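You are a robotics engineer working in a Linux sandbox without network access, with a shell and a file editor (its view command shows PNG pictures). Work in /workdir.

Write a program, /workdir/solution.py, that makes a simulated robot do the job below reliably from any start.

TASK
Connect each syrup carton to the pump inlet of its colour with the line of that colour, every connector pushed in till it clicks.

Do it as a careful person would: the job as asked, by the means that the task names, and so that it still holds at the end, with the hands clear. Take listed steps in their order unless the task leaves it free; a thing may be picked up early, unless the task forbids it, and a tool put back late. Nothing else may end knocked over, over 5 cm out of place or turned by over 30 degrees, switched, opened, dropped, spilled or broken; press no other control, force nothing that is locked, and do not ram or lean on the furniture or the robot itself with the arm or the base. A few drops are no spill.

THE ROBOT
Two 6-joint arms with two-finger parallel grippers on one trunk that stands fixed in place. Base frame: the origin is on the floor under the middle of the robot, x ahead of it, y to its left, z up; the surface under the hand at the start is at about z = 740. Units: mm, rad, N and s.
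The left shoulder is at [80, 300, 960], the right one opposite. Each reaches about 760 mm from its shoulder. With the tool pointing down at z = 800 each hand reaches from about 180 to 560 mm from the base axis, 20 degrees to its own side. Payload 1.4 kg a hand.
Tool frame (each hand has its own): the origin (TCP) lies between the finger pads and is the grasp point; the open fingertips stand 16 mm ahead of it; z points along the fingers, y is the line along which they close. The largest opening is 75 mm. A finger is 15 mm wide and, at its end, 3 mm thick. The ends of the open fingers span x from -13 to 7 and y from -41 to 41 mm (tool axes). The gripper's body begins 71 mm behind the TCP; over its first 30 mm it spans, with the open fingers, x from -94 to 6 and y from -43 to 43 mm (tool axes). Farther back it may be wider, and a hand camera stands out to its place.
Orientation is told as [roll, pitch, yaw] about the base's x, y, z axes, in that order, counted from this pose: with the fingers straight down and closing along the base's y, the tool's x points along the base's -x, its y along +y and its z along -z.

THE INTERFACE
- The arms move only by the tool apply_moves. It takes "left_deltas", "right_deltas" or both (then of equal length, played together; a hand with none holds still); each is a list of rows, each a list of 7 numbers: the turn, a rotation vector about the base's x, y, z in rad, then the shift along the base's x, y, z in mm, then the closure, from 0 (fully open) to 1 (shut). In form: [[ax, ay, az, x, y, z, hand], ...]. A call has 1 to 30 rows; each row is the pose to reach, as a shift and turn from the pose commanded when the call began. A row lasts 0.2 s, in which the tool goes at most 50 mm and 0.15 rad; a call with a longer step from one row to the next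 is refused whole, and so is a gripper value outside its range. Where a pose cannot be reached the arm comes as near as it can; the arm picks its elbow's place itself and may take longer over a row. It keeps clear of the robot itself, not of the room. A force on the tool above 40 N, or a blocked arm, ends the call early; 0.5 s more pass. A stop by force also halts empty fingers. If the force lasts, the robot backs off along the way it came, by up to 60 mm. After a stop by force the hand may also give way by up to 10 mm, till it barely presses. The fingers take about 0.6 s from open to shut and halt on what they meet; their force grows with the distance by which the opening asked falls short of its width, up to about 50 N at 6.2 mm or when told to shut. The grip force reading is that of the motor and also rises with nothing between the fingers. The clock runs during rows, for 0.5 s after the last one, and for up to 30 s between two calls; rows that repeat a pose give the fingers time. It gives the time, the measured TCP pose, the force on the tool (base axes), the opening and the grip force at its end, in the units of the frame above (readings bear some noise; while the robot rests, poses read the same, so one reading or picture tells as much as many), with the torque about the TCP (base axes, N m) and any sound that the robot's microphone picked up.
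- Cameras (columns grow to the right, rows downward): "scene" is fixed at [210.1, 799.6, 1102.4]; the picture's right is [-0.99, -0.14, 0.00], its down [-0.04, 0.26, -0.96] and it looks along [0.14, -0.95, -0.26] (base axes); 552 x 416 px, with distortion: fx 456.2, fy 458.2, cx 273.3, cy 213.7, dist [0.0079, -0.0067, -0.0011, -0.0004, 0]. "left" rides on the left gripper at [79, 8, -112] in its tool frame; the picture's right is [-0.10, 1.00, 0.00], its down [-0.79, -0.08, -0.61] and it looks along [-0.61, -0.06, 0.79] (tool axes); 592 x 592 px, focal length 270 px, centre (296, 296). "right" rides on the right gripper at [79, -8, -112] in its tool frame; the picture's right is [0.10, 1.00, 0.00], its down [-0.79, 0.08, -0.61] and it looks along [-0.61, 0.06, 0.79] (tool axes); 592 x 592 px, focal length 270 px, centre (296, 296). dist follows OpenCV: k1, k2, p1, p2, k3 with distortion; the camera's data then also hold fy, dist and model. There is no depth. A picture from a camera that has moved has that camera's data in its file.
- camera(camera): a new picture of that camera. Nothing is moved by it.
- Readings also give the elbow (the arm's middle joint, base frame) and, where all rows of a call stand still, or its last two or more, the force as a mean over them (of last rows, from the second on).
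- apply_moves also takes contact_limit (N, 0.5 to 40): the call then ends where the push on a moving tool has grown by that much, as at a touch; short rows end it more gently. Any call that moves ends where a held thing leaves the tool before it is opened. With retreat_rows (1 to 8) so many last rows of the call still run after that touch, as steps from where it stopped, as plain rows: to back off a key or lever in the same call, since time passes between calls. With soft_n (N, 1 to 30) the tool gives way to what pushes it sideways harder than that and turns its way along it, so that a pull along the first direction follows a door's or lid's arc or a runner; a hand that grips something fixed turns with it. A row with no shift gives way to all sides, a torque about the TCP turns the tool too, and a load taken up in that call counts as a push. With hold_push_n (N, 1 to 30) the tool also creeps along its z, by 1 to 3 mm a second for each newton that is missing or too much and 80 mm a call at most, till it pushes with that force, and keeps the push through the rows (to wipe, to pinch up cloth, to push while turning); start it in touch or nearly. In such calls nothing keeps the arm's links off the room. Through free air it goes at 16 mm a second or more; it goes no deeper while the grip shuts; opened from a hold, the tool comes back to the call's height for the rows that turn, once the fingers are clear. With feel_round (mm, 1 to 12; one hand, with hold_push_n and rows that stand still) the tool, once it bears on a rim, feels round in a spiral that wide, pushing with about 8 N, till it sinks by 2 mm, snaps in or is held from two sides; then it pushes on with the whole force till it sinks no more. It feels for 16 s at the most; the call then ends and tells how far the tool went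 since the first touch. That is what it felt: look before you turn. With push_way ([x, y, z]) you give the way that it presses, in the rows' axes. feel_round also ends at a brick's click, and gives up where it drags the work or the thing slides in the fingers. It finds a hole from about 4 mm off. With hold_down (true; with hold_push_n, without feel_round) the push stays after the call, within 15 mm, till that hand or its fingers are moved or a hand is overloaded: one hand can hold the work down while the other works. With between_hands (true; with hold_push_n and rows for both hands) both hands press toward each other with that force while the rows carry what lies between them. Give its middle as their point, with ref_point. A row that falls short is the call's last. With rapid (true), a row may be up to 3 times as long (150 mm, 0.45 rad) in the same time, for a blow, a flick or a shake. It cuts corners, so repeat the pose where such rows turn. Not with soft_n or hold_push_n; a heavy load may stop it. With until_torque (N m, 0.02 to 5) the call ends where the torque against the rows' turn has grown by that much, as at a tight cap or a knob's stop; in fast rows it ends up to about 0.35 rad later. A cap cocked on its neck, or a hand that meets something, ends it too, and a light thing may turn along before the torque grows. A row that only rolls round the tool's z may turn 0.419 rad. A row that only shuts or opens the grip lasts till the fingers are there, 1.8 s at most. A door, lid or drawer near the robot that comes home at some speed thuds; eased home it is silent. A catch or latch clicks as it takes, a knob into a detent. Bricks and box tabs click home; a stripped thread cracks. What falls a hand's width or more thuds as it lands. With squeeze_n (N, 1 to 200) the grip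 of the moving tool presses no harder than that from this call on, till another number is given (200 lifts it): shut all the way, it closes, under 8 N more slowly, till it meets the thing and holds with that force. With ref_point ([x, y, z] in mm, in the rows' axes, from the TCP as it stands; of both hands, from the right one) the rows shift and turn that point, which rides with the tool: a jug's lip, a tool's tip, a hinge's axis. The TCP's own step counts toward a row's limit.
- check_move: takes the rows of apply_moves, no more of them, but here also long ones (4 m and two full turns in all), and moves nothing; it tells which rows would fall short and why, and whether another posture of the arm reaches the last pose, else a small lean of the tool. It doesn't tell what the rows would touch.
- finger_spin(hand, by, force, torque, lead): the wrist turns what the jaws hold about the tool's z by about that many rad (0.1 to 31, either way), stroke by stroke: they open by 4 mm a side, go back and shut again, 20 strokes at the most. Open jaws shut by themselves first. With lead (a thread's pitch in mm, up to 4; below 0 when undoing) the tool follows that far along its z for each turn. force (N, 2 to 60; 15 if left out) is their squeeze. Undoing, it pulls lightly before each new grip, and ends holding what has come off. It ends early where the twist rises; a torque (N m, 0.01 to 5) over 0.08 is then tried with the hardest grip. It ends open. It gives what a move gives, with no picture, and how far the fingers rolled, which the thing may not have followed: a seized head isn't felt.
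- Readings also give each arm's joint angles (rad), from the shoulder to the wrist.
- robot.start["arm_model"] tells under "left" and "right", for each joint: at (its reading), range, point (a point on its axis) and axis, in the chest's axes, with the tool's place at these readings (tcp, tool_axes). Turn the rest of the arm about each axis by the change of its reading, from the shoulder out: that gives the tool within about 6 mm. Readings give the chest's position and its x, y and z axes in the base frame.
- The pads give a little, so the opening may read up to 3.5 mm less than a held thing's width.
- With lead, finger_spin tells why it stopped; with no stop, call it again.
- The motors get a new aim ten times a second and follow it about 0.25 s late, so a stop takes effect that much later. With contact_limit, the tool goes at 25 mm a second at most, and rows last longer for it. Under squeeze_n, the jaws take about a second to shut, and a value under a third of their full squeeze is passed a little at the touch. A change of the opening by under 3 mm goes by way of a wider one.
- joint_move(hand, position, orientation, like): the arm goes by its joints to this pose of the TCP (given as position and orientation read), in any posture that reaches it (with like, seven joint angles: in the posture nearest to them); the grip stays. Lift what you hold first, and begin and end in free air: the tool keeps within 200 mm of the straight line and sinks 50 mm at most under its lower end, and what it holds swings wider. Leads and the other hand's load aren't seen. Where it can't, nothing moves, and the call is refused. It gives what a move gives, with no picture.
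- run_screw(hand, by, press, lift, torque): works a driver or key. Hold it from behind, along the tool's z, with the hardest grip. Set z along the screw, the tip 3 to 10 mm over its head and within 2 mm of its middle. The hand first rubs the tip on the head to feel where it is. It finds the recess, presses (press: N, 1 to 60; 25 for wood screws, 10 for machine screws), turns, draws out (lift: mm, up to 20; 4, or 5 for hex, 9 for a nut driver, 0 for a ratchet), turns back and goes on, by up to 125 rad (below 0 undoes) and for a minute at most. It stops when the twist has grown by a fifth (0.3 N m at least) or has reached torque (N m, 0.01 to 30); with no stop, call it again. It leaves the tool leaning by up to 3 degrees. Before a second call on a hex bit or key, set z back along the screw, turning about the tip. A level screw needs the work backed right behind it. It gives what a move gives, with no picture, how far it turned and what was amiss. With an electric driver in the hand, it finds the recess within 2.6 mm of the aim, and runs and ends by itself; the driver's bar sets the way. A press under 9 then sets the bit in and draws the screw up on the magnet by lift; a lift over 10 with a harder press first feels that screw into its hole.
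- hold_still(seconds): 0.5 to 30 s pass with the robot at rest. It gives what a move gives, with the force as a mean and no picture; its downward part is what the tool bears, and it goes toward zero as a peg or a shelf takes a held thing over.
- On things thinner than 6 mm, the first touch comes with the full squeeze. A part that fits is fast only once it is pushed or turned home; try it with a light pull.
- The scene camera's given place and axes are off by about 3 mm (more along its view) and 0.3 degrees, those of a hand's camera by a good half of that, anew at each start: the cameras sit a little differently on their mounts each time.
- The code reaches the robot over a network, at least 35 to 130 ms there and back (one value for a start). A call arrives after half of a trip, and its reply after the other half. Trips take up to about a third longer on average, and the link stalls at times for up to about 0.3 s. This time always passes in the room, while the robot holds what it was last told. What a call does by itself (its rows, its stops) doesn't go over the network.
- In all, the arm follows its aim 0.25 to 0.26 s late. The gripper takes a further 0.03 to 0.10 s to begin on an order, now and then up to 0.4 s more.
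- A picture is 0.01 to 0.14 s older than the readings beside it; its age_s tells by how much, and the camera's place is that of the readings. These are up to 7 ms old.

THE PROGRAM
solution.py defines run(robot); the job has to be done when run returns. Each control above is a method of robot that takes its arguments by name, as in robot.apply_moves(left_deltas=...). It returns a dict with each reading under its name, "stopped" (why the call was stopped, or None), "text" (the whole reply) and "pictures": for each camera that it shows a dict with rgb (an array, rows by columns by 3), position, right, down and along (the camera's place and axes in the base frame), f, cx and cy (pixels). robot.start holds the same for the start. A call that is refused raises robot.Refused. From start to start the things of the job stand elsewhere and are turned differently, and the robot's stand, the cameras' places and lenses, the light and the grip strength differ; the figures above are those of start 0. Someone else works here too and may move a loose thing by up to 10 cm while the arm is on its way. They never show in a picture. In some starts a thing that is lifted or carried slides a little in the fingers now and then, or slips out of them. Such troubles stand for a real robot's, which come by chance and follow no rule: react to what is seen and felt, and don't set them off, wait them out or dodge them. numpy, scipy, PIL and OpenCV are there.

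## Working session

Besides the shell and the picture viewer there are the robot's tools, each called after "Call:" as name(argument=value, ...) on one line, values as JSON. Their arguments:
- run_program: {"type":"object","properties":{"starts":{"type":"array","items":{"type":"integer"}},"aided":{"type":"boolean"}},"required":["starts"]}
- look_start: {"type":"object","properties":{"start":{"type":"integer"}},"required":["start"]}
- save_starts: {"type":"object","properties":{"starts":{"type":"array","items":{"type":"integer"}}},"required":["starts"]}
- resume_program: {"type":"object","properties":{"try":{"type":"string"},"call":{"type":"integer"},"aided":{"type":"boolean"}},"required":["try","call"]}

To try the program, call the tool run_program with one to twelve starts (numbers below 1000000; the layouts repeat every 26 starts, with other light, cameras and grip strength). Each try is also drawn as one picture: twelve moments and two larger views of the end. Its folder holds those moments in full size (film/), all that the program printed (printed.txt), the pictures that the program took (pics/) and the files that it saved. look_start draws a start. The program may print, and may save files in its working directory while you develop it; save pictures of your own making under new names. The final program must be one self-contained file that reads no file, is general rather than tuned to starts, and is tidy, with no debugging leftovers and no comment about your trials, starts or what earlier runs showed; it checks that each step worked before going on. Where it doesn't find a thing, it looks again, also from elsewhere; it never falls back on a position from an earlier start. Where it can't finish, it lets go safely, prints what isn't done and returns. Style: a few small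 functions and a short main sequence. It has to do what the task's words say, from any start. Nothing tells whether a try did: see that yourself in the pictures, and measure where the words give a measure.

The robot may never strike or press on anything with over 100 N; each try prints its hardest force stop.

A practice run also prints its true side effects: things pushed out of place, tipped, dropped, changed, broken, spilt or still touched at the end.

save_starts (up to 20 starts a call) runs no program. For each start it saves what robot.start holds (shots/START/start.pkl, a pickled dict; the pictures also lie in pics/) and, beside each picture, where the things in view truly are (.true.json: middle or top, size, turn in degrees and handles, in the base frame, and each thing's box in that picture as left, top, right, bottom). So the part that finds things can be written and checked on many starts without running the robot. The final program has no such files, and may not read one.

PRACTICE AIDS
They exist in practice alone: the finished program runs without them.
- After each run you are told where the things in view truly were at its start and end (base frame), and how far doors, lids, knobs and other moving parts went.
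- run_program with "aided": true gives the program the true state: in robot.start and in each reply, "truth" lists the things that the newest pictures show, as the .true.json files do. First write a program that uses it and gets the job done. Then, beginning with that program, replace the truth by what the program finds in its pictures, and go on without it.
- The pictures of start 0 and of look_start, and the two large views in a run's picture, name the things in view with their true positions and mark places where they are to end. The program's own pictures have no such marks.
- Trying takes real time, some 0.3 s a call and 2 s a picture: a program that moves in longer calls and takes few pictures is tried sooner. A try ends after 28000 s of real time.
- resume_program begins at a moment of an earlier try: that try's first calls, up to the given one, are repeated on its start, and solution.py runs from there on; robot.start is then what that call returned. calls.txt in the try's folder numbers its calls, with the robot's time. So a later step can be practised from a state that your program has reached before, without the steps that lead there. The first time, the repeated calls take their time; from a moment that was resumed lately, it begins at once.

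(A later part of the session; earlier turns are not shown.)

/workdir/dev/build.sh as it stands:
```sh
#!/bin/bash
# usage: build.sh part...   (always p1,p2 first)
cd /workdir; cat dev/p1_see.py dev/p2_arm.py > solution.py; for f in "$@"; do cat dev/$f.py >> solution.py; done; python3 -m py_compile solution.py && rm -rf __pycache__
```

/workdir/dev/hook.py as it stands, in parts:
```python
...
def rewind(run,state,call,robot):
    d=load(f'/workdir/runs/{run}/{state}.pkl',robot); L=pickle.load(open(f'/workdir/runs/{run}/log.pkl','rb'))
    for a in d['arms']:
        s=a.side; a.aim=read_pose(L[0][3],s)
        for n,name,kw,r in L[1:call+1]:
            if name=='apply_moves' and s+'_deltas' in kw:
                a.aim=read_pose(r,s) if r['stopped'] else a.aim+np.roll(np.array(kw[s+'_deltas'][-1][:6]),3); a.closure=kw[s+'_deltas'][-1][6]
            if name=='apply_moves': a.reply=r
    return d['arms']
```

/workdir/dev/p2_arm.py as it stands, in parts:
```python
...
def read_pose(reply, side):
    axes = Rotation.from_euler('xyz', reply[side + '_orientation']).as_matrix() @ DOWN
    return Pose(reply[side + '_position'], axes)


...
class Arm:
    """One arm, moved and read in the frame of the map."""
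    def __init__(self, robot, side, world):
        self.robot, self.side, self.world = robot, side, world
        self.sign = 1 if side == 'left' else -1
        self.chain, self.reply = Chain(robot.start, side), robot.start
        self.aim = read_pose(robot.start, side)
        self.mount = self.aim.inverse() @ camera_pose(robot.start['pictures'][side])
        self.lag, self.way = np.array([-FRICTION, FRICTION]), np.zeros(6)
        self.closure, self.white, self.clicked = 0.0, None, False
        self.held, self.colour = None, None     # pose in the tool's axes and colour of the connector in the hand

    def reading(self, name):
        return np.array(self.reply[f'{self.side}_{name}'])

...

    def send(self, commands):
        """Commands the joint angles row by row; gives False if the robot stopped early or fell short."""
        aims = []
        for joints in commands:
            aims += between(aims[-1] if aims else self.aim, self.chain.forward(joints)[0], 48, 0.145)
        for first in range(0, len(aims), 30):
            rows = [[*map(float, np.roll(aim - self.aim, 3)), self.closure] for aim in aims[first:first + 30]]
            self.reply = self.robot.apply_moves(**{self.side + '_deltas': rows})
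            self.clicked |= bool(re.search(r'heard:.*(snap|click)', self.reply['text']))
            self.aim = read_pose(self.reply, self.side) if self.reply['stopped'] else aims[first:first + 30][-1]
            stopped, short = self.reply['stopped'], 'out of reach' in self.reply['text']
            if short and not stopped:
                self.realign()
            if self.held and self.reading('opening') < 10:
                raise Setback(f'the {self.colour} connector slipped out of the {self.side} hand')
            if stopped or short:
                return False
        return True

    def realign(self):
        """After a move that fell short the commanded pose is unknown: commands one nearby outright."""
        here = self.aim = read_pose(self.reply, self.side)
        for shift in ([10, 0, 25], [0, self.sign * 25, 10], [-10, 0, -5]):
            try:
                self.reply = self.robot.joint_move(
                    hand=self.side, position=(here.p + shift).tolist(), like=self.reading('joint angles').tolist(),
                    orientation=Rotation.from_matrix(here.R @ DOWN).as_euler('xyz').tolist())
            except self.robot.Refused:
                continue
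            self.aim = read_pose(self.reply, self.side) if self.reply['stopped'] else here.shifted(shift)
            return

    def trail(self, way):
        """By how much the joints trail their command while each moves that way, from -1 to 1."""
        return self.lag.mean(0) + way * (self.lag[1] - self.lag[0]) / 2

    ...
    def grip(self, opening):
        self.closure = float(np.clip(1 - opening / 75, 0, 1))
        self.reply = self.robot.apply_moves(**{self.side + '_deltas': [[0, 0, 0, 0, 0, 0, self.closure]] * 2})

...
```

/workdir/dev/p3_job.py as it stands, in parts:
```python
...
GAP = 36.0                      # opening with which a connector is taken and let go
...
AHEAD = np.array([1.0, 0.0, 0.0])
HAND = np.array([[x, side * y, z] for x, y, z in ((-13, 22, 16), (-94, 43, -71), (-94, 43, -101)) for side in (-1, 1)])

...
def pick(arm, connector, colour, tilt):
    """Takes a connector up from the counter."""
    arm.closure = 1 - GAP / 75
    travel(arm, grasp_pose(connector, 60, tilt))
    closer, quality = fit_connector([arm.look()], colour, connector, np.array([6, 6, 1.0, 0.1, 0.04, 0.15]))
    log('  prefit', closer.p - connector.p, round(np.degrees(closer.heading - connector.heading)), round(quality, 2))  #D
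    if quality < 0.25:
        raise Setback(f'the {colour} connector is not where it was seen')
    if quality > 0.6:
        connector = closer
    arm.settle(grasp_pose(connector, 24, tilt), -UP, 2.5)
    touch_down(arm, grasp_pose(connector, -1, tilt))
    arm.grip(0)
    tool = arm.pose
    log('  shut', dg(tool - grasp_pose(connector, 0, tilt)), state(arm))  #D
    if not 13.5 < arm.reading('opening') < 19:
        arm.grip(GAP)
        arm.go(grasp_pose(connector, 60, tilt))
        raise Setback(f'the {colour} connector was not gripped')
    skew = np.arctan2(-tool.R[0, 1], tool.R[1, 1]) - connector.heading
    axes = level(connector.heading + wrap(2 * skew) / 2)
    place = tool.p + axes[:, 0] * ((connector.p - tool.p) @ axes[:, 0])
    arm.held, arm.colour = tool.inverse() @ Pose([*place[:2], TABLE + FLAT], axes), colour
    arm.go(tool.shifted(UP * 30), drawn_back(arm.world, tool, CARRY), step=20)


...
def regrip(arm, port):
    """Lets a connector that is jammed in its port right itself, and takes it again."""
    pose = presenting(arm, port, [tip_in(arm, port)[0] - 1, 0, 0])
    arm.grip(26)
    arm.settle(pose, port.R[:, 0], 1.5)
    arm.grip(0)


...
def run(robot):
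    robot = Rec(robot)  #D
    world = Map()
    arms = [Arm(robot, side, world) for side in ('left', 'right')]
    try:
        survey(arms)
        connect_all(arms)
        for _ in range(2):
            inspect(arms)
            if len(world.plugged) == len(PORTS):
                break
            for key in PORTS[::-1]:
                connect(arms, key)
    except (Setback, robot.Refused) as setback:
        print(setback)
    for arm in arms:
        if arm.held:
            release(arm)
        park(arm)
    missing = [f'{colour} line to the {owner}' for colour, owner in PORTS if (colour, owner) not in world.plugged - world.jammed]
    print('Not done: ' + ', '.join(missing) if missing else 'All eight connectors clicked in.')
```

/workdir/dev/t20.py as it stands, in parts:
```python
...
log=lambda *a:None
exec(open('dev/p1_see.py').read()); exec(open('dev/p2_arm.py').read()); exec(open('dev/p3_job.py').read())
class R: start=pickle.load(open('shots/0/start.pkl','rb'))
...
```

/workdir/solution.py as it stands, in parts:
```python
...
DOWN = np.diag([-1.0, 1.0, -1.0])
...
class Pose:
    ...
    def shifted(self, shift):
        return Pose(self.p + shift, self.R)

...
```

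```bash
cd /workdir && python3 - <<'E'
p='dev/p2_arm.py'; s=open(p).read()
s=s.replace('''        self.held, self.colour = None, None     # pose in the tool's axes and colour of the connector in the hand
''','''        self.held, self.colour = None, None     # pose in the tool's axes and colour of the connector in the hand
        self.partner = None
''')
s=s.replace('''    def send(self, commands):''','''    def note(self, reply, aim):
        """Keeps a move's reply; a stop sets the commanded pose of both arms to the measured one."""
        self.aim = aim
        self.clicked |= bool(re.search(r'heard:.*(snap|click)', reply['text']))
        for arm in (self, self.partner):
            arm.reply = reply
            if reply['stopped']:
                arm.aim = read_pose(reply, arm.side)

    def send(self, commands):''')
a=s.index("            self.reply = self.robot.apply_moves(**{self.side + '_deltas': rows})"); b=s.index("            stopped, short =")
s=s[:a]+"            self.note(self.robot.apply_moves(**{self.side + '_deltas': rows}), aims[first + len(rows) - 1])\n"+s[b:]
a=s.index("                self.reply = self.robot.joint_move("); b=s.index("    def trail(")
s=s[:a]+'''                reply = self.robot.joint_move(
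                    hand=self.side, position=(here.p + shift).tolist(), like=self.reading('joint angles').tolist(),
                    orientation=Rotation.from_matrix(here.R @ DOWN).as_euler('xyz').tolist())
                return self.note(reply, here.shifted(shift))
            except self.robot.Refused:
                continue

'''+s[b:]
s=s.replace("self.reply = self.robot.apply_moves(**{self.side + '_deltas': [[0, 0, 0, 0, 0, 0, self.closure]] * 2})","self.note(self.robot.apply_moves(**{self.side + '_deltas': [[0, 0, 0, 0, 0, 0, self.closure]] * 2}), self.aim)")
open(p,'w').write(s)
p='dev/p3_job.py'; s=open(p).read()
s=s.replace("""    arms = [Arm(robot, side, world) for side in ('left', 'right')]
""","""    arms = [Arm(robot, side, world) for side in ('left', 'right')]
    arms[0].partner, arms[1].partner = arms[::-1]
""")
s=s.replace("""HAND = np.array([[x, side * y, z] for x, y, z in ((-13, 22, 16), (-94, 43, -71), (-94, 43, -101)) for side in (-1, 1)])""",
"""HAND = np.array([[x, side * y, z] for side in (-1, 1)       # corners of the fingers, the gripper's body and its camera
                 for x, y, z in ((-13, 22, 16), (-94, 43, -71), (-94, 43, -101), (105, 35, -112))])""")
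s=s.replace("    arm.grip(26)\n","    arm.grip(GAP)\n")
open(p,'w').write(s)
p='dev/hook.py'; s=open(p).read()
s=s.replace("""            if name=='apply_moves': a.reply=r""","""            if name=='apply_moves':
                a.reply=r
                if r['stopped']: a.aim=read_pose(r,s)""")
open(p,'w').write(s)
E
dev/build.sh hook p3_job tail; python3 -m pyflakes solution.py 2>&1 | head; sed -n '/def note/,/def trail/p' solution.py
```

```text
python3.13: No module named pyflakes
    def note(self, reply, aim):
        """Keeps a move's reply; a stop sets the commanded pose of both arms to the measured one."""
        self.aim = aim
        self.clicked |= bool(re.search(r'heard:.*(snap|click)', reply['text']))
        for arm in (self, self.partner):
            arm.reply = reply
            if reply['stopped']:
                arm.aim = read_pose(reply, arm.side)

    def send(self, commands):
        """Commands the joint angles row by row; gives False if the robot stopped early or fell short."""
        aims = []
        for joints in commands:
            aims += between(aims[-1] if aims else self.aim, self.chain.forward(joints)[0], 48, 0.145)
        for first in range(0, len(aims), 30):
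            rows = [[*map(float, np.roll(aim - self.aim, 3)), self.closure] for aim in aims[first:first + 30]]
            self.note(self.robot.apply_moves(**{self.side + '_deltas': rows}), aims[first + len(rows) - 1])
            stopped, short = self.reply['stopped'], 'out of reach' in self.reply['text']
            if short and not stopped:
                self.realign()
            if self.held and self.reading('opening') < 10:
                raise Setback(f'the {self.colour} connector slipped out of the {self.side} hand')
            if stopped or short:
                return False
        return True

    def realign(self):
        """After a move that fell short the commanded pose is unknown: commands one nearby outright."""
        here = self.aim = read_pose(self.reply, self.side)
        for shift in ([10, 0, 25], [0, self.sign * 25, 10], [-10, 0, -5]):
            try:
                reply = self.robot.joint_move(
                    hand=self.side, position=(here.p + shift).tolist(), like=self.reading('joint angles').tolist(),
                    orientation=Rotation.from_matrix(here.R @ DOWN).as_euler('xyz').tolist())
                return self.note(reply, here.shifted(shift))
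            except self.robot.Refused:
                continue

    def trail(self, way):
```

Call:
run_program(starts=[19,1,12,15,10,20,7,2], aided=true)

```text
start 19: the program ran to its end; ended at 813 s after 540 calls; force stops 3, the hardest at 40 N; side effects: none; picture: runs/021_start19/film.png
truly, at the start (base frame, mm): red syrup line middle [278.0, 125.0, 744.0]; red connector middle [390.0, 142.0, 748.0], turned 77.0 degrees; red connector middle [371.0, 60.0, 748.0], turned 77.0 degrees; green syrup line middle [296.0, -159.0, 746.0]; green connector middle [417.0, -156.0, 748.0], turned 62.0 degrees; green connector middle [378.0, -231.0, 748.0], turned 63.0 degrees; orange syrup line middle [258.0, -52.0, 744.0]; orange connector middle [359.0, -102.0, 748.0], turned 86.0 degrees; orange connector middle [366.0, -18.0, 748.0], turned 85.0 degrees; yellow syrup line middle [283.0, -383.0, 744.0]; yellow connector middle [394.0, -404.0, 748.0], turned 101.0 degrees; yellow connector middle [378.0, -321.0, 748.0], turned 101.0 degrees; napkin caddy middle [417.0, 382.0, 758.0], turned -90.0 degrees; orange syrup carton middle [531.0, -293.0, 820.0], turned -87.0 degrees; cranberry syrup carton middle [527.0, 183.0, 820.0], turned -85.0 degrees; tonic syrup carton middle [538.0, -419.0, 820.0], turned -91.0 degrees
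truly, at the end (base frame, mm): red syrup line middle [385.0, 50.0, 781.0]; red connector middle [466.0, 192.0, 790.0], turned 93.0 degrees; red connector middle [468.0, -91.0, 790.0], turned 87.0 degrees; green syrup line middle [366.0, 27.0, 769.0]; green connector middle [468.0, -36.0, 790.0], turned -89.0 degrees; green connector middle [469.0, 62.0, 789.0], turned -89.0 degrees; orange syrup line middle [364.0, -245.0, 771.0]; orange connector middle [468.0, -291.0, 790.0], turned 89.0 degrees; orange connector middle [468.0, -204.0, 789.0], turned 89.0 degrees; yellow syrup line middle [384.0, -284.0, 777.0]; yellow connector middle [469.0, -419.0, 790.0], turned 88.0 degrees; yellow connector middle [468.0, -149.0, 790.0], turned 91.0 degrees; napkin caddy middle [417.0, 382.0, 758.0], turned -90.0 degrees; tonic syrup carton middle [553.0, -420.0, 820.0], turned -90.0 degrees; orange syrup carton middle [551.0, -291.0, 820.0], turned -90.0 degrees; valve piston middle [377.0, -622.0, 768.0], turned 90.0 degrees
no loose green connector was found
no loose green connector was found
no loose green connector was found
no loose green connector was found
the orange port of the carton was not seen
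a connector is out of reach
a connector is out of reach
a connector is out of reach
a connector is out of reach
the green line holds the hand back
the green connector is not where it was seen
All eight connectors clicked in.

start 1: the program ran to its end; ended at 815 s after 582 calls; force stops 0; side effects: none; picture: runs/021_start1/film.png
truly, at the start (base frame, mm): red syrup line middle [277.0, 145.0, 743.0]; red connector middle [333.0, 244.0, 748.0], turned 129.0 degrees; red connector middle [386.0, 178.0, 748.0], turned 129.0 degrees; green syrup line middle [319.0, -45.0, 744.0]; green connector middle [428.0, -12.0, 748.0], turned 85.0 degrees; green connector middle [421.0, -96.0, 748.0], turned 85.0 degrees; orange syrup line middle [367.0, 28.0, 752.0]; orange connector middle [483.0, 46.0, 748.0], turned 122.0 degrees; orange connector middle [439.0, 117.0, 748.0], turned 121.0 degrees; yellow syrup line middle [311.0, -223.0, 744.0]; yellow connector middle [384.0, -310.0, 748.0], turned 62.0 degrees; yellow connector middle [424.0, -236.0, 748.0], turned 62.0 degrees; cranberry syrup carton middle [596.0, 288.0, 820.0], turned -87.0 degrees; napkin caddy middle [467.0, 482.0, 758.0], turned -90.0 degrees; lime syrup carton middle [586.0, 150.0, 820.0], turned -88.0 degrees; orange syrup carton middle [602.0, -203.0, 820.0], turned -90.0 degrees
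truly, at the end (base frame, mm): red syrup line middle [436.0, 148.0, 780.0]; red connector middle [519.0, 290.0, 790.0], turned 92.0 degrees; red connector middle [518.0, 9.0, 790.0], turned 89.0 degrees; green syrup line middle [415.0, 109.0, 769.0]; green connector middle [519.0, 155.0, 789.0], turned 90.0 degrees; green connector middle [518.0, 64.0, 790.0], turned 90.0 degrees; orange syrup line middle [419.0, -137.0, 797.0]; orange connector middle [517.0, -202.0, 790.0], turned 88.0 degrees; orange connector middle [518.0, -104.0, 790.0], turned 90.0 degrees; yellow syrup line middle [407.0, -231.0, 762.0]; yellow connector middle [519.0, -314.0, 790.0], turned 88.0 degrees; yellow connector middle [470.0, -83.0, 790.0], turned 131.0 degrees; valve sleeve middle [322.0, -522.0, 760.0], turned 90.0 degrees; valve piston middle [427.0, -522.0, 768.0], turned 90.0 degrees; valve sleeve middle [322.0, -577.0, 760.0], turned 90.0 degrees; napkin caddy middle [467.0, 482.0, 758.0], turned -90.0 degrees
the yellow connector was not gripped
the yellow connector was not gripped
the yellow line holds the hand back
no loose yellow connector was found
no loose yellow connector was found
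a connector is out of reach
a connector is out of reach
no loose yellow connector was found
no loose yellow connector was found
no loose yellow connector was found
no loose yellow connector was found
no loose yellow connector was found
Not done: yellow line to the pump

start 12: the program ran to its end; ended at 1098 s after 756 calls; force stops 3, the hardest at 59 N; side effects: none; picture: runs/021_start12/film.png
truly, at the start (base frame, mm): red syrup line middle [341.0, 138.0, 746.0]; red connector middle [401.0, 228.0, 748.0], turned 123.0 degrees; red connector middle [448.0, 173.0, 749.0], turned 129.0 degrees; green syrup line middle [353.0, -44.0, 744.0]; green connector middle [461.0, -24.0, 748.0], turned 77.0 degrees; green connector middle [452.0, -104.0, 748.0], turned 80.0 degrees; orange syrup line middle [351.0, 79.0, 748.0]; orange connector middle [449.0, 45.0, 749.0], turned 93.0 degrees; orange connector middle [463.0, 109.0, 748.0], turned 88.0 degrees; yellow syrup line middle [330.0, -223.0, 744.0]; yellow connector middle [431.0, -276.0, 748.0], turned 84.0 degrees; yellow connector middle [440.0, -192.0, 748.0], turned 84.0 degrees; napkin caddy middle [467.0, 482.0, 758.0], turned -90.0 degrees; orange syrup carton middle [602.0, -203.0, 820.0], turned -90.0 degrees; tonic syrup carton middle [602.0, -315.0, 820.0], turned -90.0 degrees; cranberry syrup carton middle [602.0, 275.0, 820.0], turned -90.0 degrees
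truly, at the end (base frame, mm): red syrup line middle [431.0, 142.0, 780.0]; red connector middle [519.0, 274.0, 790.0], turned 93.0 degrees; red connector middle [518.0, 9.0, 790.0], turned 88.0 degrees; green syrup line middle [415.0, 110.0, 771.0]; green connector middle [519.0, 153.0, 789.0], turned 89.0 degrees; green connector middle [518.0, 64.0, 790.0], turned 90.0 degrees; orange syrup line middle [414.0, -153.0, 782.0]; orange connector middle [518.0, -104.0, 790.0], turned -90.0 degrees; orange connector middle [518.0, -203.0, 790.0], turned -91.0 degrees; yellow syrup line middle [400.0, -361.0, 678.0]; yellow connector middle [518.0, -315.0, 789.0], turned 90.0 degrees; valve sleeve middle [322.0, -522.0, 760.0], turned 90.0 degrees; valve piston middle [427.0, -522.0, 768.0], turned 90.0 degrees; valve sleeve middle [322.0, -577.0, 760.0], turned 90.0 degrees; valve piston middle [427.0, -577.0, 768.0], turned 90.0 degrees; napkin caddy middle [467.0, 482.0, 758.0], turned -90.0 degrees
no loose yellow connector was found
no loose yellow connector was found
no loose yellow connector was found
no loose yellow connector was found
the red connector was not gripped
the red connector was not gripped
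no loose yellow connector was found
no loose yellow connector was found
no loose yellow connector was found
no loose yellow connector was found
no loose yellow connector was found
no loose yellow connector was found
no loose yellow connector was found
no loose yellow connector was found
no loose yellow connector was found
no loose yellow connector was found
no loose yellow connector was found
no loose yellow connector was found
Not done: yellow line to the pump

start 15: the program ran to its end; ended at 911 s after 590 calls; force stops 2, the hardest at 51 N; side effects: none; picture: runs/021_start15/film.png
truly, at the start (base frame, mm): red syrup line middle [256.0, 139.0, 743.0]; red connector middle [363.0, 175.0, 748.0], turned 86.0 degrees; red connector middle [359.0, 85.0, 748.0], turned 83.0 degrees; green syrup line middle [364.0, -145.0, 744.0]; green connector middle [451.0, -81.0, 748.0], turned 113.0 degrees; green connector middle [484.0, -158.0, 748.0], turned 113.0 degrees; orange syrup line middle [333.0, 89.0, 746.0]; orange connector middle [443.0, 61.0, 748.0], turned 97.0 degrees; orange connector middle [431.0, 139.0, 748.0], turned 94.0 degrees; yellow syrup line middle [263.0, -285.0, 743.0]; yellow connector middle [377.0, -294.0, 748.0], turned 107.0 degrees; yellow connector middle [352.0, -214.0, 748.0], turned 107.0 degrees; orange syrup carton middle [602.0, -203.0, 820.0], turned -90.0 degrees; lime syrup carton middle [594.0, 150.0, 820.0], turned -91.0 degrees; tonic syrup carton middle [602.0, -315.0, 820.0], turned -90.0 degrees; cranberry syrup carton middle [591.0, 281.0, 820.0], turned -92.0 degrees
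truly, at the end (base frame, mm): red syrup line middle [433.0, 144.0, 780.0]; red connector middle [519.0, 278.0, 790.0], turned 92.0 degrees; red connector middle [518.0, 9.0, 790.0], turned 88.0 degrees; green syrup line middle [415.0, 121.0, 770.0]; green connector middle [518.0, 149.0, 790.0], turned 91.0 degrees; green connector middle [518.0, 64.0, 790.0], turned 90.0 degrees; orange syrup line middle [415.0, -153.0, 773.0]; orange connector middle [519.0, -203.0, 790.0], turned 90.0 degrees; orange connector middle [519.0, -104.0, 790.0], turned 90.0 degrees; yellow syrup line middle [433.0, -181.0, 777.0]; yellow connector middle [519.0, -314.0, 790.0], turned 88.0 degrees; yellow connector middle [518.0, -48.0, 790.0], turned 91.0 degrees; valve sleeve middle [322.0, -522.0, 760.0], turned 90.0 degrees; valve piston middle [427.0, -522.0, 768.0], turned 90.0 degrees; valve sleeve middle [322.0, -577.0, 760.0], turned 90.0 degrees; napkin caddy middle [467.0, 482.0, 758.0], turned -90.0 degrees
the orange connector did not go into the carton
the orange connector does not reach its port
the orange connector did not go into the carton
All eight connectors clicked in.

start 10: the program ran to its end; ended at 1067 s after 720 calls; force stops 4, the hardest at 40 N; side effects: none; picture: runs/021_start10/film.png
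truly, at the start (base frame, mm): red syrup line middle [373.0, 408.0, 744.0]; red connector middle [485.0, 390.0, 748.0], turned 59.0 degrees; red connector middle [442.0, 318.0, 748.0], turned 59.0 degrees; green syrup line middle [361.0, 19.0, 748.0]; green connector middle [450.0, 87.0, 748.0], turned 105.0 degrees; green connector middle [475.0, 6.0, 748.0], turned 105.0 degrees; orange syrup line middle [330.0, 147.0, 745.0]; orange connector middle [442.0, 124.0, 750.0], turned 101.0 degrees; orange connector middle [425.0, 218.0, 748.0], turned 105.0 degrees; yellow syrup line middle [318.0, -228.0, 744.0]; yellow connector middle [428.0, -199.0, 748.0], turned 126.0 degrees; yellow connector middle [379.0, -131.0, 748.0], turned 126.0 degrees; valve piston middle [427.0, -422.0, 768.0], turned 90.0 degrees; valve sleeve middle [322.0, -422.0, 760.0], turned 90.0 degrees; valve piston middle [427.0, -477.0, 768.0], turned 90.0 degrees; tonic syrup carton middle [584.0, -212.0, 820.0], turned -90.0 degrees
truly, at the end (base frame, mm): red syrup line middle [434.0, 244.0, 781.0]; red connector middle [518.0, 382.0, 790.0], turned 94.0 degrees; red connector middle [518.0, 108.0, 790.0], turned 89.0 degrees; green syrup line middle [408.0, 216.0, 785.0]; green connector middle [489.0, 266.0, 790.0], turned 88.0 degrees; green connector middle [518.0, 165.0, 790.0], turned 89.0 degrees; orange syrup line middle [423.0, -34.0, 801.0]; orange connector middle [518.0, -4.0, 789.0], turned -89.0 degrees; orange connector middle [512.0, -89.0, 790.0], turned -95.0 degrees; yellow syrup line middle [423.0, -94.0, 775.0]; yellow connector middle [517.0, -213.0, 790.0], turned 87.0 degrees; yellow connector middle [510.0, 47.0, 788.0], turned 101.0 degrees; valve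 sleeve middle [322.0, -422.0, 760.0], turned 90.0 degrees; valve sleeve middle [322.0, -477.0, 760.0], turned 90.0 degrees; valve piston middle [427.0, -422.0, 768.0], turned 90.0 degrees; valve sleeve middle [322.0, -532.0, 760.0], turned 90.0 degrees
the orange connector is not where it was seen
the orange connector was not gripped
the red line is caught
the red line is caught
the red connector was not gripped
the yellow line is caught
the yellow line is caught
the yellow line is caught
the yellow line is caught
the yellow line holds the hand back
the yellow connector is not where it was seen
the yellow connector slipped out of the right hand
no loose yellow connector was found
no loose yellow connector was found
no loose yellow connector was found
no loose yellow connector was found
no loose yellow connector was found
Not done: yellow line to the pump

start 20: the program ran to its end; ended at 1067 s after 729 calls; force stops 4, the hardest at 40 N; side effects: none; picture: runs/021_start20/film.png
truly, at the start (base frame, mm): red syrup line middle [351.0, 185.0, 744.0]; red connector middle [456.0, 229.0, 748.0], turned 91.0 degrees; red connector middle [458.0, 145.0, 748.0], turned 91.0 degrees; green syrup line middle [342.0, -242.0, 744.0]; green connector middle [434.0, -203.0, 748.0], turned 89.0 degrees; green connector middle [456.0, -253.0, 748.0], turned 102.0 degrees; orange syrup line middle [378.0, -98.0, 744.0]; orange connector middle [494.0, -83.0, 748.0], turned 117.0 degrees; orange connector middle [453.0, -29.0, 748.0], turned 107.0 degrees; yellow syrup line middle [263.0, -335.0, 745.0]; yellow connector middle [381.0, -340.0, 748.0], turned 108.0 degrees; yellow connector middle [342.0, -247.0, 749.0], turned 118.0 degrees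; napkin caddy middle [467.0, 432.0, 758.0], turned -90.0 degrees; cranberry syrup carton middle [602.0, 225.0, 820.0], turned -90.0 degrees; orange syrup carton middle [594.0, -245.0, 820.0], turned -96.0 degrees; lime syrup carton middle [572.0, 101.0, 820.0], turned -91.0 degrees
truly, at the end (base frame, mm): red syrup line middle [432.0, 91.0, 779.0]; red connector middle [519.0, 225.0, 790.0], turned 92.0 degrees; red connector middle [518.0, -42.0, 790.0], turned 89.0 degrees; green syrup line middle [414.0, 54.0, 787.0]; green connector middle [515.0, 97.0, 790.0], turned 93.0 degrees; green connector middle [518.0, 14.0, 790.0], turned 90.0 degrees; orange syrup line middle [417.0, -205.0, 778.0]; orange connector middle [515.0, -252.0, 790.0], turned 90.0 degrees; orange connector middle [518.0, -154.0, 789.0], turned 90.0 degrees; yellow syrup line middle [432.0, -232.0, 778.0]; yellow connector middle [519.0, -363.0, 790.0], turned 87.0 degrees; yellow connector middle [518.0, -98.0, 790.0], turned 92.0 degrees; valve sleeve middle [322.0, -572.0, 760.0], turned 90.0 degrees; napkin caddy middle [467.0, 432.0, 758.0], turned -90.0 degrees; valve piston middle [427.0, -572.0, 768.0], turned 90.0 degrees; valve sleeve middle [322.0, -627.0, 760.0], turned 90.0 degrees
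the yellow line holds the hand back
the red line is caught
the red line is caught
the red line is caught
the red line is caught
the yellow connector was not gripped
the yellow connector did not go into the pump
the yellow connector was not gripped
the yellow connector was not gripped
the yellow line is caught
All eight connectors clicked in.

start 7: the program ran to its end; ended at 694 s after 474 calls; force stops 6, the hardest at 60 N; side effects: none; picture: runs/021_start7/film.png
truly, at the start (base frame, mm): red syrup line middle [267.0, 245.0, 743.0]; red connector middle [380.0, 242.0, 748.0], turned 67.0 degrees; red connector middle [347.0, 165.0, 748.0], turned 67.0 degrees; green syrup line middle [315.0, -136.0, 746.0]; green connector middle [407.0, -71.0, 748.0], turned 104.0 degrees; green connector middle [427.0, -146.0, 748.0], turned 106.0 degrees; orange syrup line middle [370.0, 85.0, 744.0]; orange connector middle [463.0, 24.0, 748.0], turned 76.0 degrees; orange connector middle [484.0, 106.0, 748.0], turned 75.0 degrees; yellow syrup line middle [280.0, -202.0, 744.0]; yellow connector middle [353.0, -285.0, 748.0], turned 64.0 degrees; yellow connector middle [394.0, -216.0, 749.0], turned 62.0 degrees; orange syrup carton middle [602.0, -203.0, 820.0], turned -90.0 degrees; tonic syrup carton middle [602.0, -315.0, 820.0], turned -90.0 degrees; lime syrup carton middle [602.0, 163.0, 820.0], turned -90.0 degrees; cranberry syrup carton middle [602.0, 275.0, 820.0], turned -90.0 degrees
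truly, at the end (base frame, mm): red syrup line middle [432.0, 142.0, 780.0]; red connector middle [519.0, 275.0, 790.0], turned 92.0 degrees; red connector middle [518.0, 9.0, 790.0], turned 88.0 degrees; green syrup line middle [408.0, 117.0, 793.0]; green connector middle [462.0, 196.0, 790.0], turned 72.0 degrees; green connector middle [518.0, 65.0, 790.0], turned 89.0 degrees; orange syrup line middle [417.0, -142.0, 792.0]; orange connector middle [514.0, -186.0, 790.0], turned 85.0 degrees; orange connector middle [518.0, -104.0, 790.0], turned 90.0 degrees; yellow syrup line middle [432.0, -182.0, 779.0]; yellow connector middle [519.0, -314.0, 790.0], turned 88.0 degrees; yellow connector middle [518.0, -48.0, 790.0], turned 91.0 degrees; valve sleeve middle [322.0, -522.0, 760.0], turned 90.0 degrees; valve piston middle [427.0, -522.0, 768.0], turned 90.0 degrees; napkin caddy middle [467.0, 482.0, 758.0], turned -90.0 degrees; valve sleeve middle [322.0, -577.0, 760.0], turned 90.0 degrees
the green connector is not where it was seen
the red line is caught
the red connector was not gripped
the red line is caught
the red line is caught
the yellow line is caught
the red connector was not gripped
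All eight connectors clicked in.

start 2: the program ran to its end; ended at 1566 s after 1051 calls; force stops 29, the hardest at 50 N; side effects: none; picture: runs/021_start2/film.png
truly, at the start (base frame, mm): red syrup line middle [318.0, 182.0, 744.0]; red connector middle [416.0, 238.0, 748.0], turned 98.0 degrees; red connector middle [428.0, 155.0, 748.0], turned 98.0 degrees; green syrup line middle [293.0, -123.0, 745.0]; green connector middle [410.0, -112.0, 749.0], turned 75.0 degrees; green connector middle [379.0, -196.0, 748.0], turned 72.0 degrees; orange syrup line middle [286.0, -14.0, 746.0]; orange connector middle [397.0, -9.0, 748.0], turned 114.0 degrees; orange connector middle [368.0, 65.0, 748.0], turned 113.0 degrees; yellow syrup line middle [244.0, -335.0, 744.0]; yellow connector middle [356.0, -312.0, 748.0], turned 123.0 degrees; yellow connector middle [309.0, -242.0, 748.0], turned 123.0 degrees; cranberry syrup carton middle [552.0, 275.0, 820.0], turned -90.0 degrees; orange syrup carton middle [552.0, -203.0, 820.0], turned -90.0 degrees; lime syrup carton middle [552.0, 163.0, 820.0], turned -90.0 degrees; napkin caddy middle [417.0, 482.0, 758.0], turned -90.0 degrees
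truly, at the end (base frame, mm): red syrup line middle [382.0, 140.0, 771.0]; red connector middle [467.0, 274.0, 790.0], turned 95.0 degrees; red connector middle [468.0, 9.0, 789.0], turned 88.0 degrees; green syrup line middle [365.0, 52.0, 792.0]; green connector middle [468.0, 64.0, 790.0], turned -90.0 degrees; green connector middle [446.0, 33.0, 788.0], turned -118.0 degrees; orange syrup line middle [366.0, -156.0, 779.0]; orange connector middle [468.0, -203.0, 790.0], turned 90.0 degrees; orange connector middle [468.0, -104.0, 790.0], turned 90.0 degrees; yellow syrup line middle [382.0, -181.0, 780.0]; yellow connector middle [469.0, -314.0, 790.0], turned 87.0 degrees; yellow connector middle [468.0, -48.0, 790.0], turned 91.0 degrees; valve piston middle [377.0, -522.0, 768.0], turned 90.0 degrees; valve sleeve middle [272.0, -522.0, 760.0], turned 90.0 degrees; napkin caddy middle [417.0, 482.0, 758.0], turned -90.0 degrees; valve piston middle [377.0, -577.0, 768.0], turned 90.0 degrees
the green line is caught
the green line is caught
the green line is caught
the green connector was not gripped
the red connector was not gripped
the yellow line is caught
the green line is caught
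the green connector did not go into the pump
the green connector did not go into the pump
the green connector did not go into the pump
the green port of the pump was not seen
the green port of the pump was not seen
the green connector did not go into the pump
All eight connectors clicked in.
```

```bash
cd /workdir && for s in 19 1 12 15; do echo == $s; grep -E "SETBACK|PLUGGED|fetch|aside|outer|landed|MISS|>>|square|OPEN|REGRIP" runs/021_start$s/dev.txt | grep -v "None \['heard: snap'\]\|squared" | sed -E "s/apply_moves //; s/; the commanded pose.*one//; s/array//g; s/\.0\b//g; s/ +/ /g; s/', '/ /; s/[(']//g" | cut -c1-140 | awk '{k=$2$3$4$5$6; if(k!=p)print; p=k}' | head -60; done
```

```text
== 19
[18] >> stopped in row 15 left hand): the force on the tool passed its limit at 40 N the readings are from after the stop) []
[21] square red carton) [-25.7 176.9] 4.8 -> [ -0.7 183.5] 2 [[551, 188, 820], 3)]
[27] square green carton) [-6. 51.1] 3.7 -> [-0.3 55.5] 1.8 [[551, 60, 820], 2)]
[31] >> stopped in row 13 right hand): the force on the tool passed its limit at 40 N the readings are from after the stop) []
[34] square orange carton) [ -20. -299.8] 2.7 -> [ 0.9 -295. ] -0.2 [[553, -291, 820], 0)]
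[40] square yellow carton) [ -13.3 -422.2] -0.9 -> [ 1.4 -423.3] -0.2 [[553, -420, 820], 0)]
[42] outer yellow carton) [[ -88. , -284.2]), 10), [-104.3, -201.8]), 11)]
[42] fetch yellow carton) right 0.84 True [ -88. -284.2 748. ] 10
[54] landed [[387, -476, 852], 0, 90), [386, -371, 750], 20, 84)]
[68] PLUGGED yellow carton) True 112 [[469, -420, 790], 0, 91), [427, -328, 749], 12, 90)]
[70] aside yellow carton) [ -56. -208.] 11
[84] aside yellow carton) [ -36.5 -193.3] 16
[99] aside yellow carton) [ -42.2 -191.8] 18
[115] outer red carton) [[-112.4, 180.8]), -14), [-93.2, 263.1]), -12)]
[121] square red carton) [ -1.2 182.6] 2.5 -> [ 0.1 185.1] 1.6 [[552, 190, 820], 1)]
[121] fetch red carton) left 0.84 True [-93.1 263. 748. ] -12
[132] landed [[389, 245, 849], 0, 90), [401, 140, 750], -16, 83)]
[145] >> stopped in row 10 left hand): the arm was blocked [heard: snap]
[148] PLUGGED red carton) True 235.6 [[466, 193, 790], 1, 90), [440, 96, 748], -6, 90)]
[150] aside red carton) [-43.9 216.2] -7
[167] aside red carton) [-42.1 210.1] -15
[184] aside red carton) [-40.8 206.9] -15
[201] fetch orange carton) right 0.84 True [-124.1 18.3 748.4] -4
[226] SETBACK no loose green connector was found
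[280] landed [[396, -287, 853], 2, 103), [425, -168, 750], 20, 85)]
[295] SETBACK the orange port of the carton was not seen
[302] fetch orange carton) right 0.84 True [ -59. -163. 748.4] -2
[316] SETBACK a connector is out of reach
[333] landed [[385, -291, 849], 0, 89), [371, -179, 750], 25, 84)]
[343] >> stopped in row 9 right hand): the arm was blocked [heard: snap]
[346] PLUGGED orange carton) True 504.1 [[468, -291, 790], 0, 90), [402, -159, 749], 30, 90)]
[348] fetch orange pump) right 0.84 True [-80.9 -39.6 748.3] 30
[370] PLUGGED orange pump) True 540.2 [[468, -291, 790], 0, 90), [468, -204, 789], -1, 91)]
[372] fetch green carton) right 0.84 True [ -94.1 -143.4 748. ] 27
[391] SETBACK the green line holds the hand back
[404] fetch green carton) left 0.84 True [-90.9 161. 748.2] 38
[426] PLUGGED green carton) True 626.5 [[368, -215, 755], -246, 82), [469, 62, 789], -178, 92)]
[431] fetch green pump) right 0.84 True [-109.2 -96.3 748.1] -68
[433] SETBACK the green connector is not where it was seen
[435] fetch green pump) right 0.84 True [-109.7 -93.7 748.8] -66
[458] >> stopped in row 8 right hand): the force on the tool passed its limit at 40 N the readings are from after the stop) []
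[459] MISS green pump) [[467, -36, 793], -182, 82), [469, 62, 790], -179, 91)]
[462] REGRIP
[470] PLUGGED green pump) True 700.2 [[468, -36, 790], -179, 89), [469, 62, 790], -179, 91)]
[473] fetch red pump) right 0.84 True [-40.8 208.1 748.1] -15
[508] PLUGGED red pump) True 763.3 [[466, 192, 790], 3, 90), [468, -91, 790], -3, 89)]
[510] fetch yellow pump) right 0.84 True [ -84.9 -134. 748.1] 44
[532] PLUGGED yellow pump) True 801 [[469, -419, 790], -2, 90), [468, -149, 790], 1, 90)]
== 1
[21] square red carton) [ -8. 282.1] 2.8 -> [ -1.4 285.9] 0.6 [[602, 290, 820], 1)]
[27] square green carton) [-16.5 143.6] 2.2 -> [ -1.5 146.9] 1.5 [[601, 153, 820], 2)]
[30] outer yellow carton) [[-148.7, -290.6]), -28), [-109. , -216.1]), -28)]
[30] fetch yellow carton) right 0.84 True [-148.7 -290.6 747.6] -28
[41] landed [[436, -375, 853], 0, 90), [428, -273, 750], 22, 84)]
[55] >> stopped in row 9 right hand): the arm was blocked []
[59] PLUGGED yellow carton) True 94 [[519, -315, 790], 0, 90), [477, -223, 749], 11, 90)]
[61] aside yellow carton) [ -56.3 -203.3] 11
[76] aside yellow carton) [ -48.1 -183. ] 20
[91] aside yellow carton) [ -43.3 -183.2] 20
[109] outer red carton) [[-147.7, 197.4]), 39), [-200.1, 263.8]), 38)]
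[109] fetch red carton) left 0.84 True [-200.1 263.8 747. ] 38
[121] landed [[438, 346, 849], 0, 90), [453, 246, 750], -14, 83)]
[133] >> stopped in row 9 left hand): the arm was blocked [heard: snap]
[136] PLUGGED red carton) True 207.1 [[519, 291, 790], 0, 91), [482, 203, 749], -6, 90)]
[138] aside red carton) [-51.6 223.1] -6
[153] aside red carton) [-54.1 181. ] -28
[167] aside red carton) [-41.2 207.6] -15
[182] fetch orange carton) right 0.84 True [-50.6 65.3 748.3] 31
[194] fetch green carton) left 0.84 True [-105.3 7.1 748. ] -6
[216] PLUGGED green carton) True 325.2 [[519, 154, 790], 2, 90), [441, -8, 748], -42, 90)]
[219] landed [[437, -202, 851], 0, 89), [416, -95, 749], 27, 88)]
[229] >> stopped in row 9 right hand): the arm was blocked []
[233] PLUGGED orange carton) True 354.8 [[519, -203, 790], 0, 91), [455, -71, 749], 30, 90)]
[235] fetch orange pump) right 0.84 True [-78.1 -52.1 748.4] 31
[258] PLUGGED orange pump) True 391.2 [[519, -203, 790], 0, 91), [519, -104, 790], 0, 90)]
[261] fetch green pump) left 0.84 True [-92.2 13. 748.1] -40
[282] PLUGGED green pump) True 428.6 [[519, 155, 790], 1, 90), [518, 64, 790], 0, 90)]
[284] fetch red pump) left 0.84 True [-43. 204. 748.2] -17
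[308] PLUGGED red pump) True 465.2 [[519, 290, 790], 2, 90), [518, 9, 790], -1, 90)]
[311] fetch yellow pump) right 0.84 True [ -45.1 -183.6 748.1] 20
[320] SETBACK the yellow connector was not gripped
[328] fetch yellow pump) right 0.84 True [ -45.2 -183.6 748.3] 19
[337] SETBACK the yellow connector was not gripped
[345] fetch yellow pump) right 0.84 True [ -45.5 -184. 748.4] 19
[367] SETBACK the yellow line holds the hand back
[397] SETBACK no loose yellow connector was found
[402] OPEN yellow pump)
[431] SETBACK no loose yellow connector was found
[438] SETBACK a connector is out of reach
[469] SETBACK no loose yellow connector was found
[474] OPEN yellow pump)
[503] SETBACK no loose yellow connector was found
== 12
[21] square green carton) [-12.5 170.6] -4.8 -> [ -0.2 164.1] -0.5 [[602, 153, 820], -1)]
[26] outer yellow carton) [[-101.6, -257. ]), -6), [ -93.7, -173.4]), -5)]
[26] fetch yellow carton) right 0.84 True [-101.6 -257. 748. ] -6
[38] landed [[437, -371, 850], 0, 90), [397, -199, 750], 49, 81)]
[52] PLUGGED yellow carton) True 84.5 [[518, -315, 789], 0, 92), [391, -323, 500], -221, 11)]
[75] SETBACK no loose yellow connector was found
[149] outer red carton) [[-85.7, 194.3]), 41), [-134. , 250.2]), 32)]
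[149] fetch red carton) left 0.84 True [-134. 250.2 747.6] 32
[161] landed [[441, 333, 847], -1, 89), [436, 226, 750], -21, 83)]
[170] >> stopped in row 10 left hand): the arm was blocked []
[174] PLUGGED red carton) True 257.1 [[519, 275, 790], -1, 91), [481, 168, 748], -14, 90)]
[176] aside red carton) [-54.3 190.8] -14
[192] aside red carton) [-50.9 191.1] -20
[207] aside red carton) [-54.8 189.8] -21
[236] fetch orange carton) left 0 False [-237. 219.8 749.1] -19
[255] fetch orange carton) right 0.84 True [-142.5 229.3 748.8] 20
[266] fetch green carton) left 0.84 True [-73.3 -2.9 748. ] -12
[289] PLUGGED green carton) True 436.9 [[519, 153, 790], -1, 90), [442, 6, 748], -39, 90)]
[292] landed [[413, -101, 749], -155, 88), [430, -199, 847], -180, 89)]
[308] PLUGGED orange carton) True 470.9 [[451, -71, 749], -148, 90), [518, -203, 790], -181, 91)]
[310] fetch orange pump) right 0.84 True [-82.3 -51.4 748.4] 32
[332] PLUGGED orange pump) True 507.6 [[518, -104, 790], -180, 90), [518, -203, 790], -181, 91)]
[335] fetch green pump) left 0.84 True [-93.1 27. 748.2] -38
[356] PLUGGED green pump) True 547.1 [[519, 153, 790], -1, 91), [518, 64, 790], 0, 90)]
[358] fetch red pump) left 0.84 True [-28.7 191.8 748.1] -10
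[365] >> stopped in row 5 left hand): the force on the tool passed its limit at 46 N the readings are from after the stop) []
[366] >> stopped in row 3 left hand): the force on the tool passed its limit at 59 N the readings are from after the stop) []
[369] SETBACK the red connector was not gripped
[371] fetch red pump) left 0.84 True [-28.6 191.4 748.3] -10
[378] >> None [heard: pop]
[380] >> stopped in row 1 left hand): the force on the tool passed its limit at 40 N the readings are from after the stop) []
[382] SETBACK the red connector was not gripped
[384] fetch red pump) left 0.84 True [-28. 196.9 748.4] -10
[411] MISS red pump) [[519, 274, 790], 2, 90), [506, 8, 793], -1, 90)]
[428] PLUGGED red pump) True 652 [[519, 274, 790], 3, 90), [518, 9, 790], -2, 90)]
[452] SETBACK no loose yellow connector was found
[529] OPEN yellow pump)
[532] OPEN green carton)
[534] fetch green carton) left 0.84 True [-28.9 171.4 748. ] 3
[552] >> stopped in row 9 left hand): the arm was blocked [heard: snap]
[555] PLUGGED green carton) True 826.4 [[519, 153, 789], -1, 92), [518, 64, 790], 0, 90)]
[579] SETBACK no loose yellow connector was found
[656] OPEN yellow pump)
[683] SETBACK no loose yellow connector was found
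== 15
[21] square red carton) [-12.9 287.1] -2.8 -> [ 0.2 283. ] 0.4 [[603, 279, 820], 0)]
[27] square green carton) [ -8. 155.6] -1.3 -> [ 0.2 153.7] -0.3 [[603, 149, 820], 0)]
[30] outer yellow carton) [[-155.7, -275.8]), 17), [-181.5, -195.1]), -162)]
[30] fetch yellow carton) right 0.84 True [-155.7 -275.8 747.5] 17
[41] landed [[439, -374, 851], 0, 89), [434, -266, 750], 22, 84)]
[53] >> stopped in row 9 right hand): the arm was blocked [heard: snap]
[56] PLUGGED yellow carton) True 89.8 [[519, -315, 790], 0, 90), [473, -224, 749], 11, 90)]
[58] aside yellow carton) [ -61. -204.2] 10
[74] aside yellow carton) [ -50. -182.5] 21
[88] aside yellow carton) [ -49.8 -182.6] 22
[104] outer red carton) [[-174.7, 105.8]), -7), [-171.4, 195. ]), -4)]
[104] fetch red carton) left 0.84 True [-171.4 195. 747.9] -4
[116] landed [[437, 335, 846], -1, 89), [418, 267, 755], -13, 85)]
[131] PLUGGED red carton) True 200.4 [[519, 279, 790], -1, 90), [479, 225, 749], 6, 88)]
[133] aside red carton) [-54.2 244.9] 5
[135] fetch orange carton) left 0.84 False [-137.9 129.9 748.1] -59
[150] fetch orange carton) right 0.84 True [-83.9 62.8 748.3] -17
[162] fetch green carton) left 0.84 True [-84.2 -59.8 748.6] 23
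[189] PLUGGED green carton) True 291 [[519, 149, 790], 0, 91), [440, 4, 749], -36, 90)]
[192] landed [[436, -205, 847], 1, 88), [420, -97, 750], 26, 84)]
[202] MISS orange carton) [[507, -203, 792], 0, 91), [449, -76, 749], 26, 90)]
[215] >> stopped in row 8 right hand): the arm was blocked []
[216] MISS orange carton) [[507, -204, 795], 0, 91), [455, -74, 749], 26, 90)]
[232] >> stopped in row 9 right hand): the arm was blocked []
[233] MISS orange carton) [[507, -201, 792], 0, 91), [459, -83, 749], 20, 90)]
[246] >> stopped in row 8 right hand): the arm was blocked []
[247] MISS orange carton) [[507, -203, 796], 0, 91), [464, -85, 749], 20, 90)]
[262] >> stopped in row 9 right hand): the arm was blocked []
[263] MISS orange carton) [[507, -205, 794], 0, 91), [465, -90, 749], 17, 90)]
[267] SETBACK the orange connector did not go into the carton
[274] fetch orange carton) right 0.84 True [ -76.1 -184.1 749.1] -3
[284] landed [[412, -204, 850], 1, 86), [390, -97, 750], 29, 84)]
[296] SETBACK the orange connector does not reach its port
[303] fetch orange carton) right 0.84 True [-110.2 -182.5 748.2] -2
[313] landed [[438, -204, 857], -1, 82), [410, -108, 750], 24, 84)]
[329] MISS orange carton) [[507, -203, 795], -1, 84), [461, -82, 749], 20, 89)]
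[344] MISS orange carton) [[506, -204, 796], -1, 84), [462, -91, 749], 17, 88)]
[361] MISS orange carton) [[506, -201, 795], -1, 84), [464, -94, 749], 14, 89)]
[391] >> stopped in row 9 right hand): the arm was blocked []
[392] MISS orange carton) [[506, -205, 795], 0, 84), [467, -99, 749], 13, 89)]
[396] SETBACK the orange connector did not go into the carton
[398] >> stopped in row 4 right hand): the force on the tool passed its limit at 51 N the readings are from after the stop) []
[399] >> stopped in row 2 right hand): the force on the tool passed its limit at 48 N the readings are from after the stop) []
[403] fetch orange carton) right 0.84 True [ -87. -186.6 748.6] -5
[413] landed [[434, -203, 842], 1, 85), [418, -91, 750], 28, 84)]
[428] >> stopped in row 9 right hand): the arm was blocked [heard: snap]
[431] PLUGGED orange carton) True 669.8 [[519, -203, 790], 0, 89), [457, -70, 749], 32, 90)]
[433] fetch orange pump) right 0.84 True [-75.9 -50.7 748.3] 32
[453] MISS orange pump) [[519, -203, 790], 0, 89), [506, -105, 794], 0, 92)]
[502] PLUGGED orange pump) True 779.1 [[519, -203, 790], 0, 90), [519, -104, 790], 0, 90)]
[505] fetch green pump) left 0.84 True [-93.2 24.7 748.1] -35
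[525] PLUGGED green pump) True 815.2 [[519, 149, 790], 0, 91), [518, 64, 790], 0, 91)]
[527] fetch red pump) left 0.84 True [-39.3 193.6 748.4] -13
[554] PLUGGED red pump) True 856.7 [[519, 278, 790], 2, 90), [518, 9, 790], -2, 90)]
[557] fetch yellow pump) right 0.84 True [ -64.2 -160.7 748.1] 28
[582] PLUGGED yellow pump) True 899.5 [[519, -314, 790], -2, 90), [518, -48, 790], 1, 90)]
```

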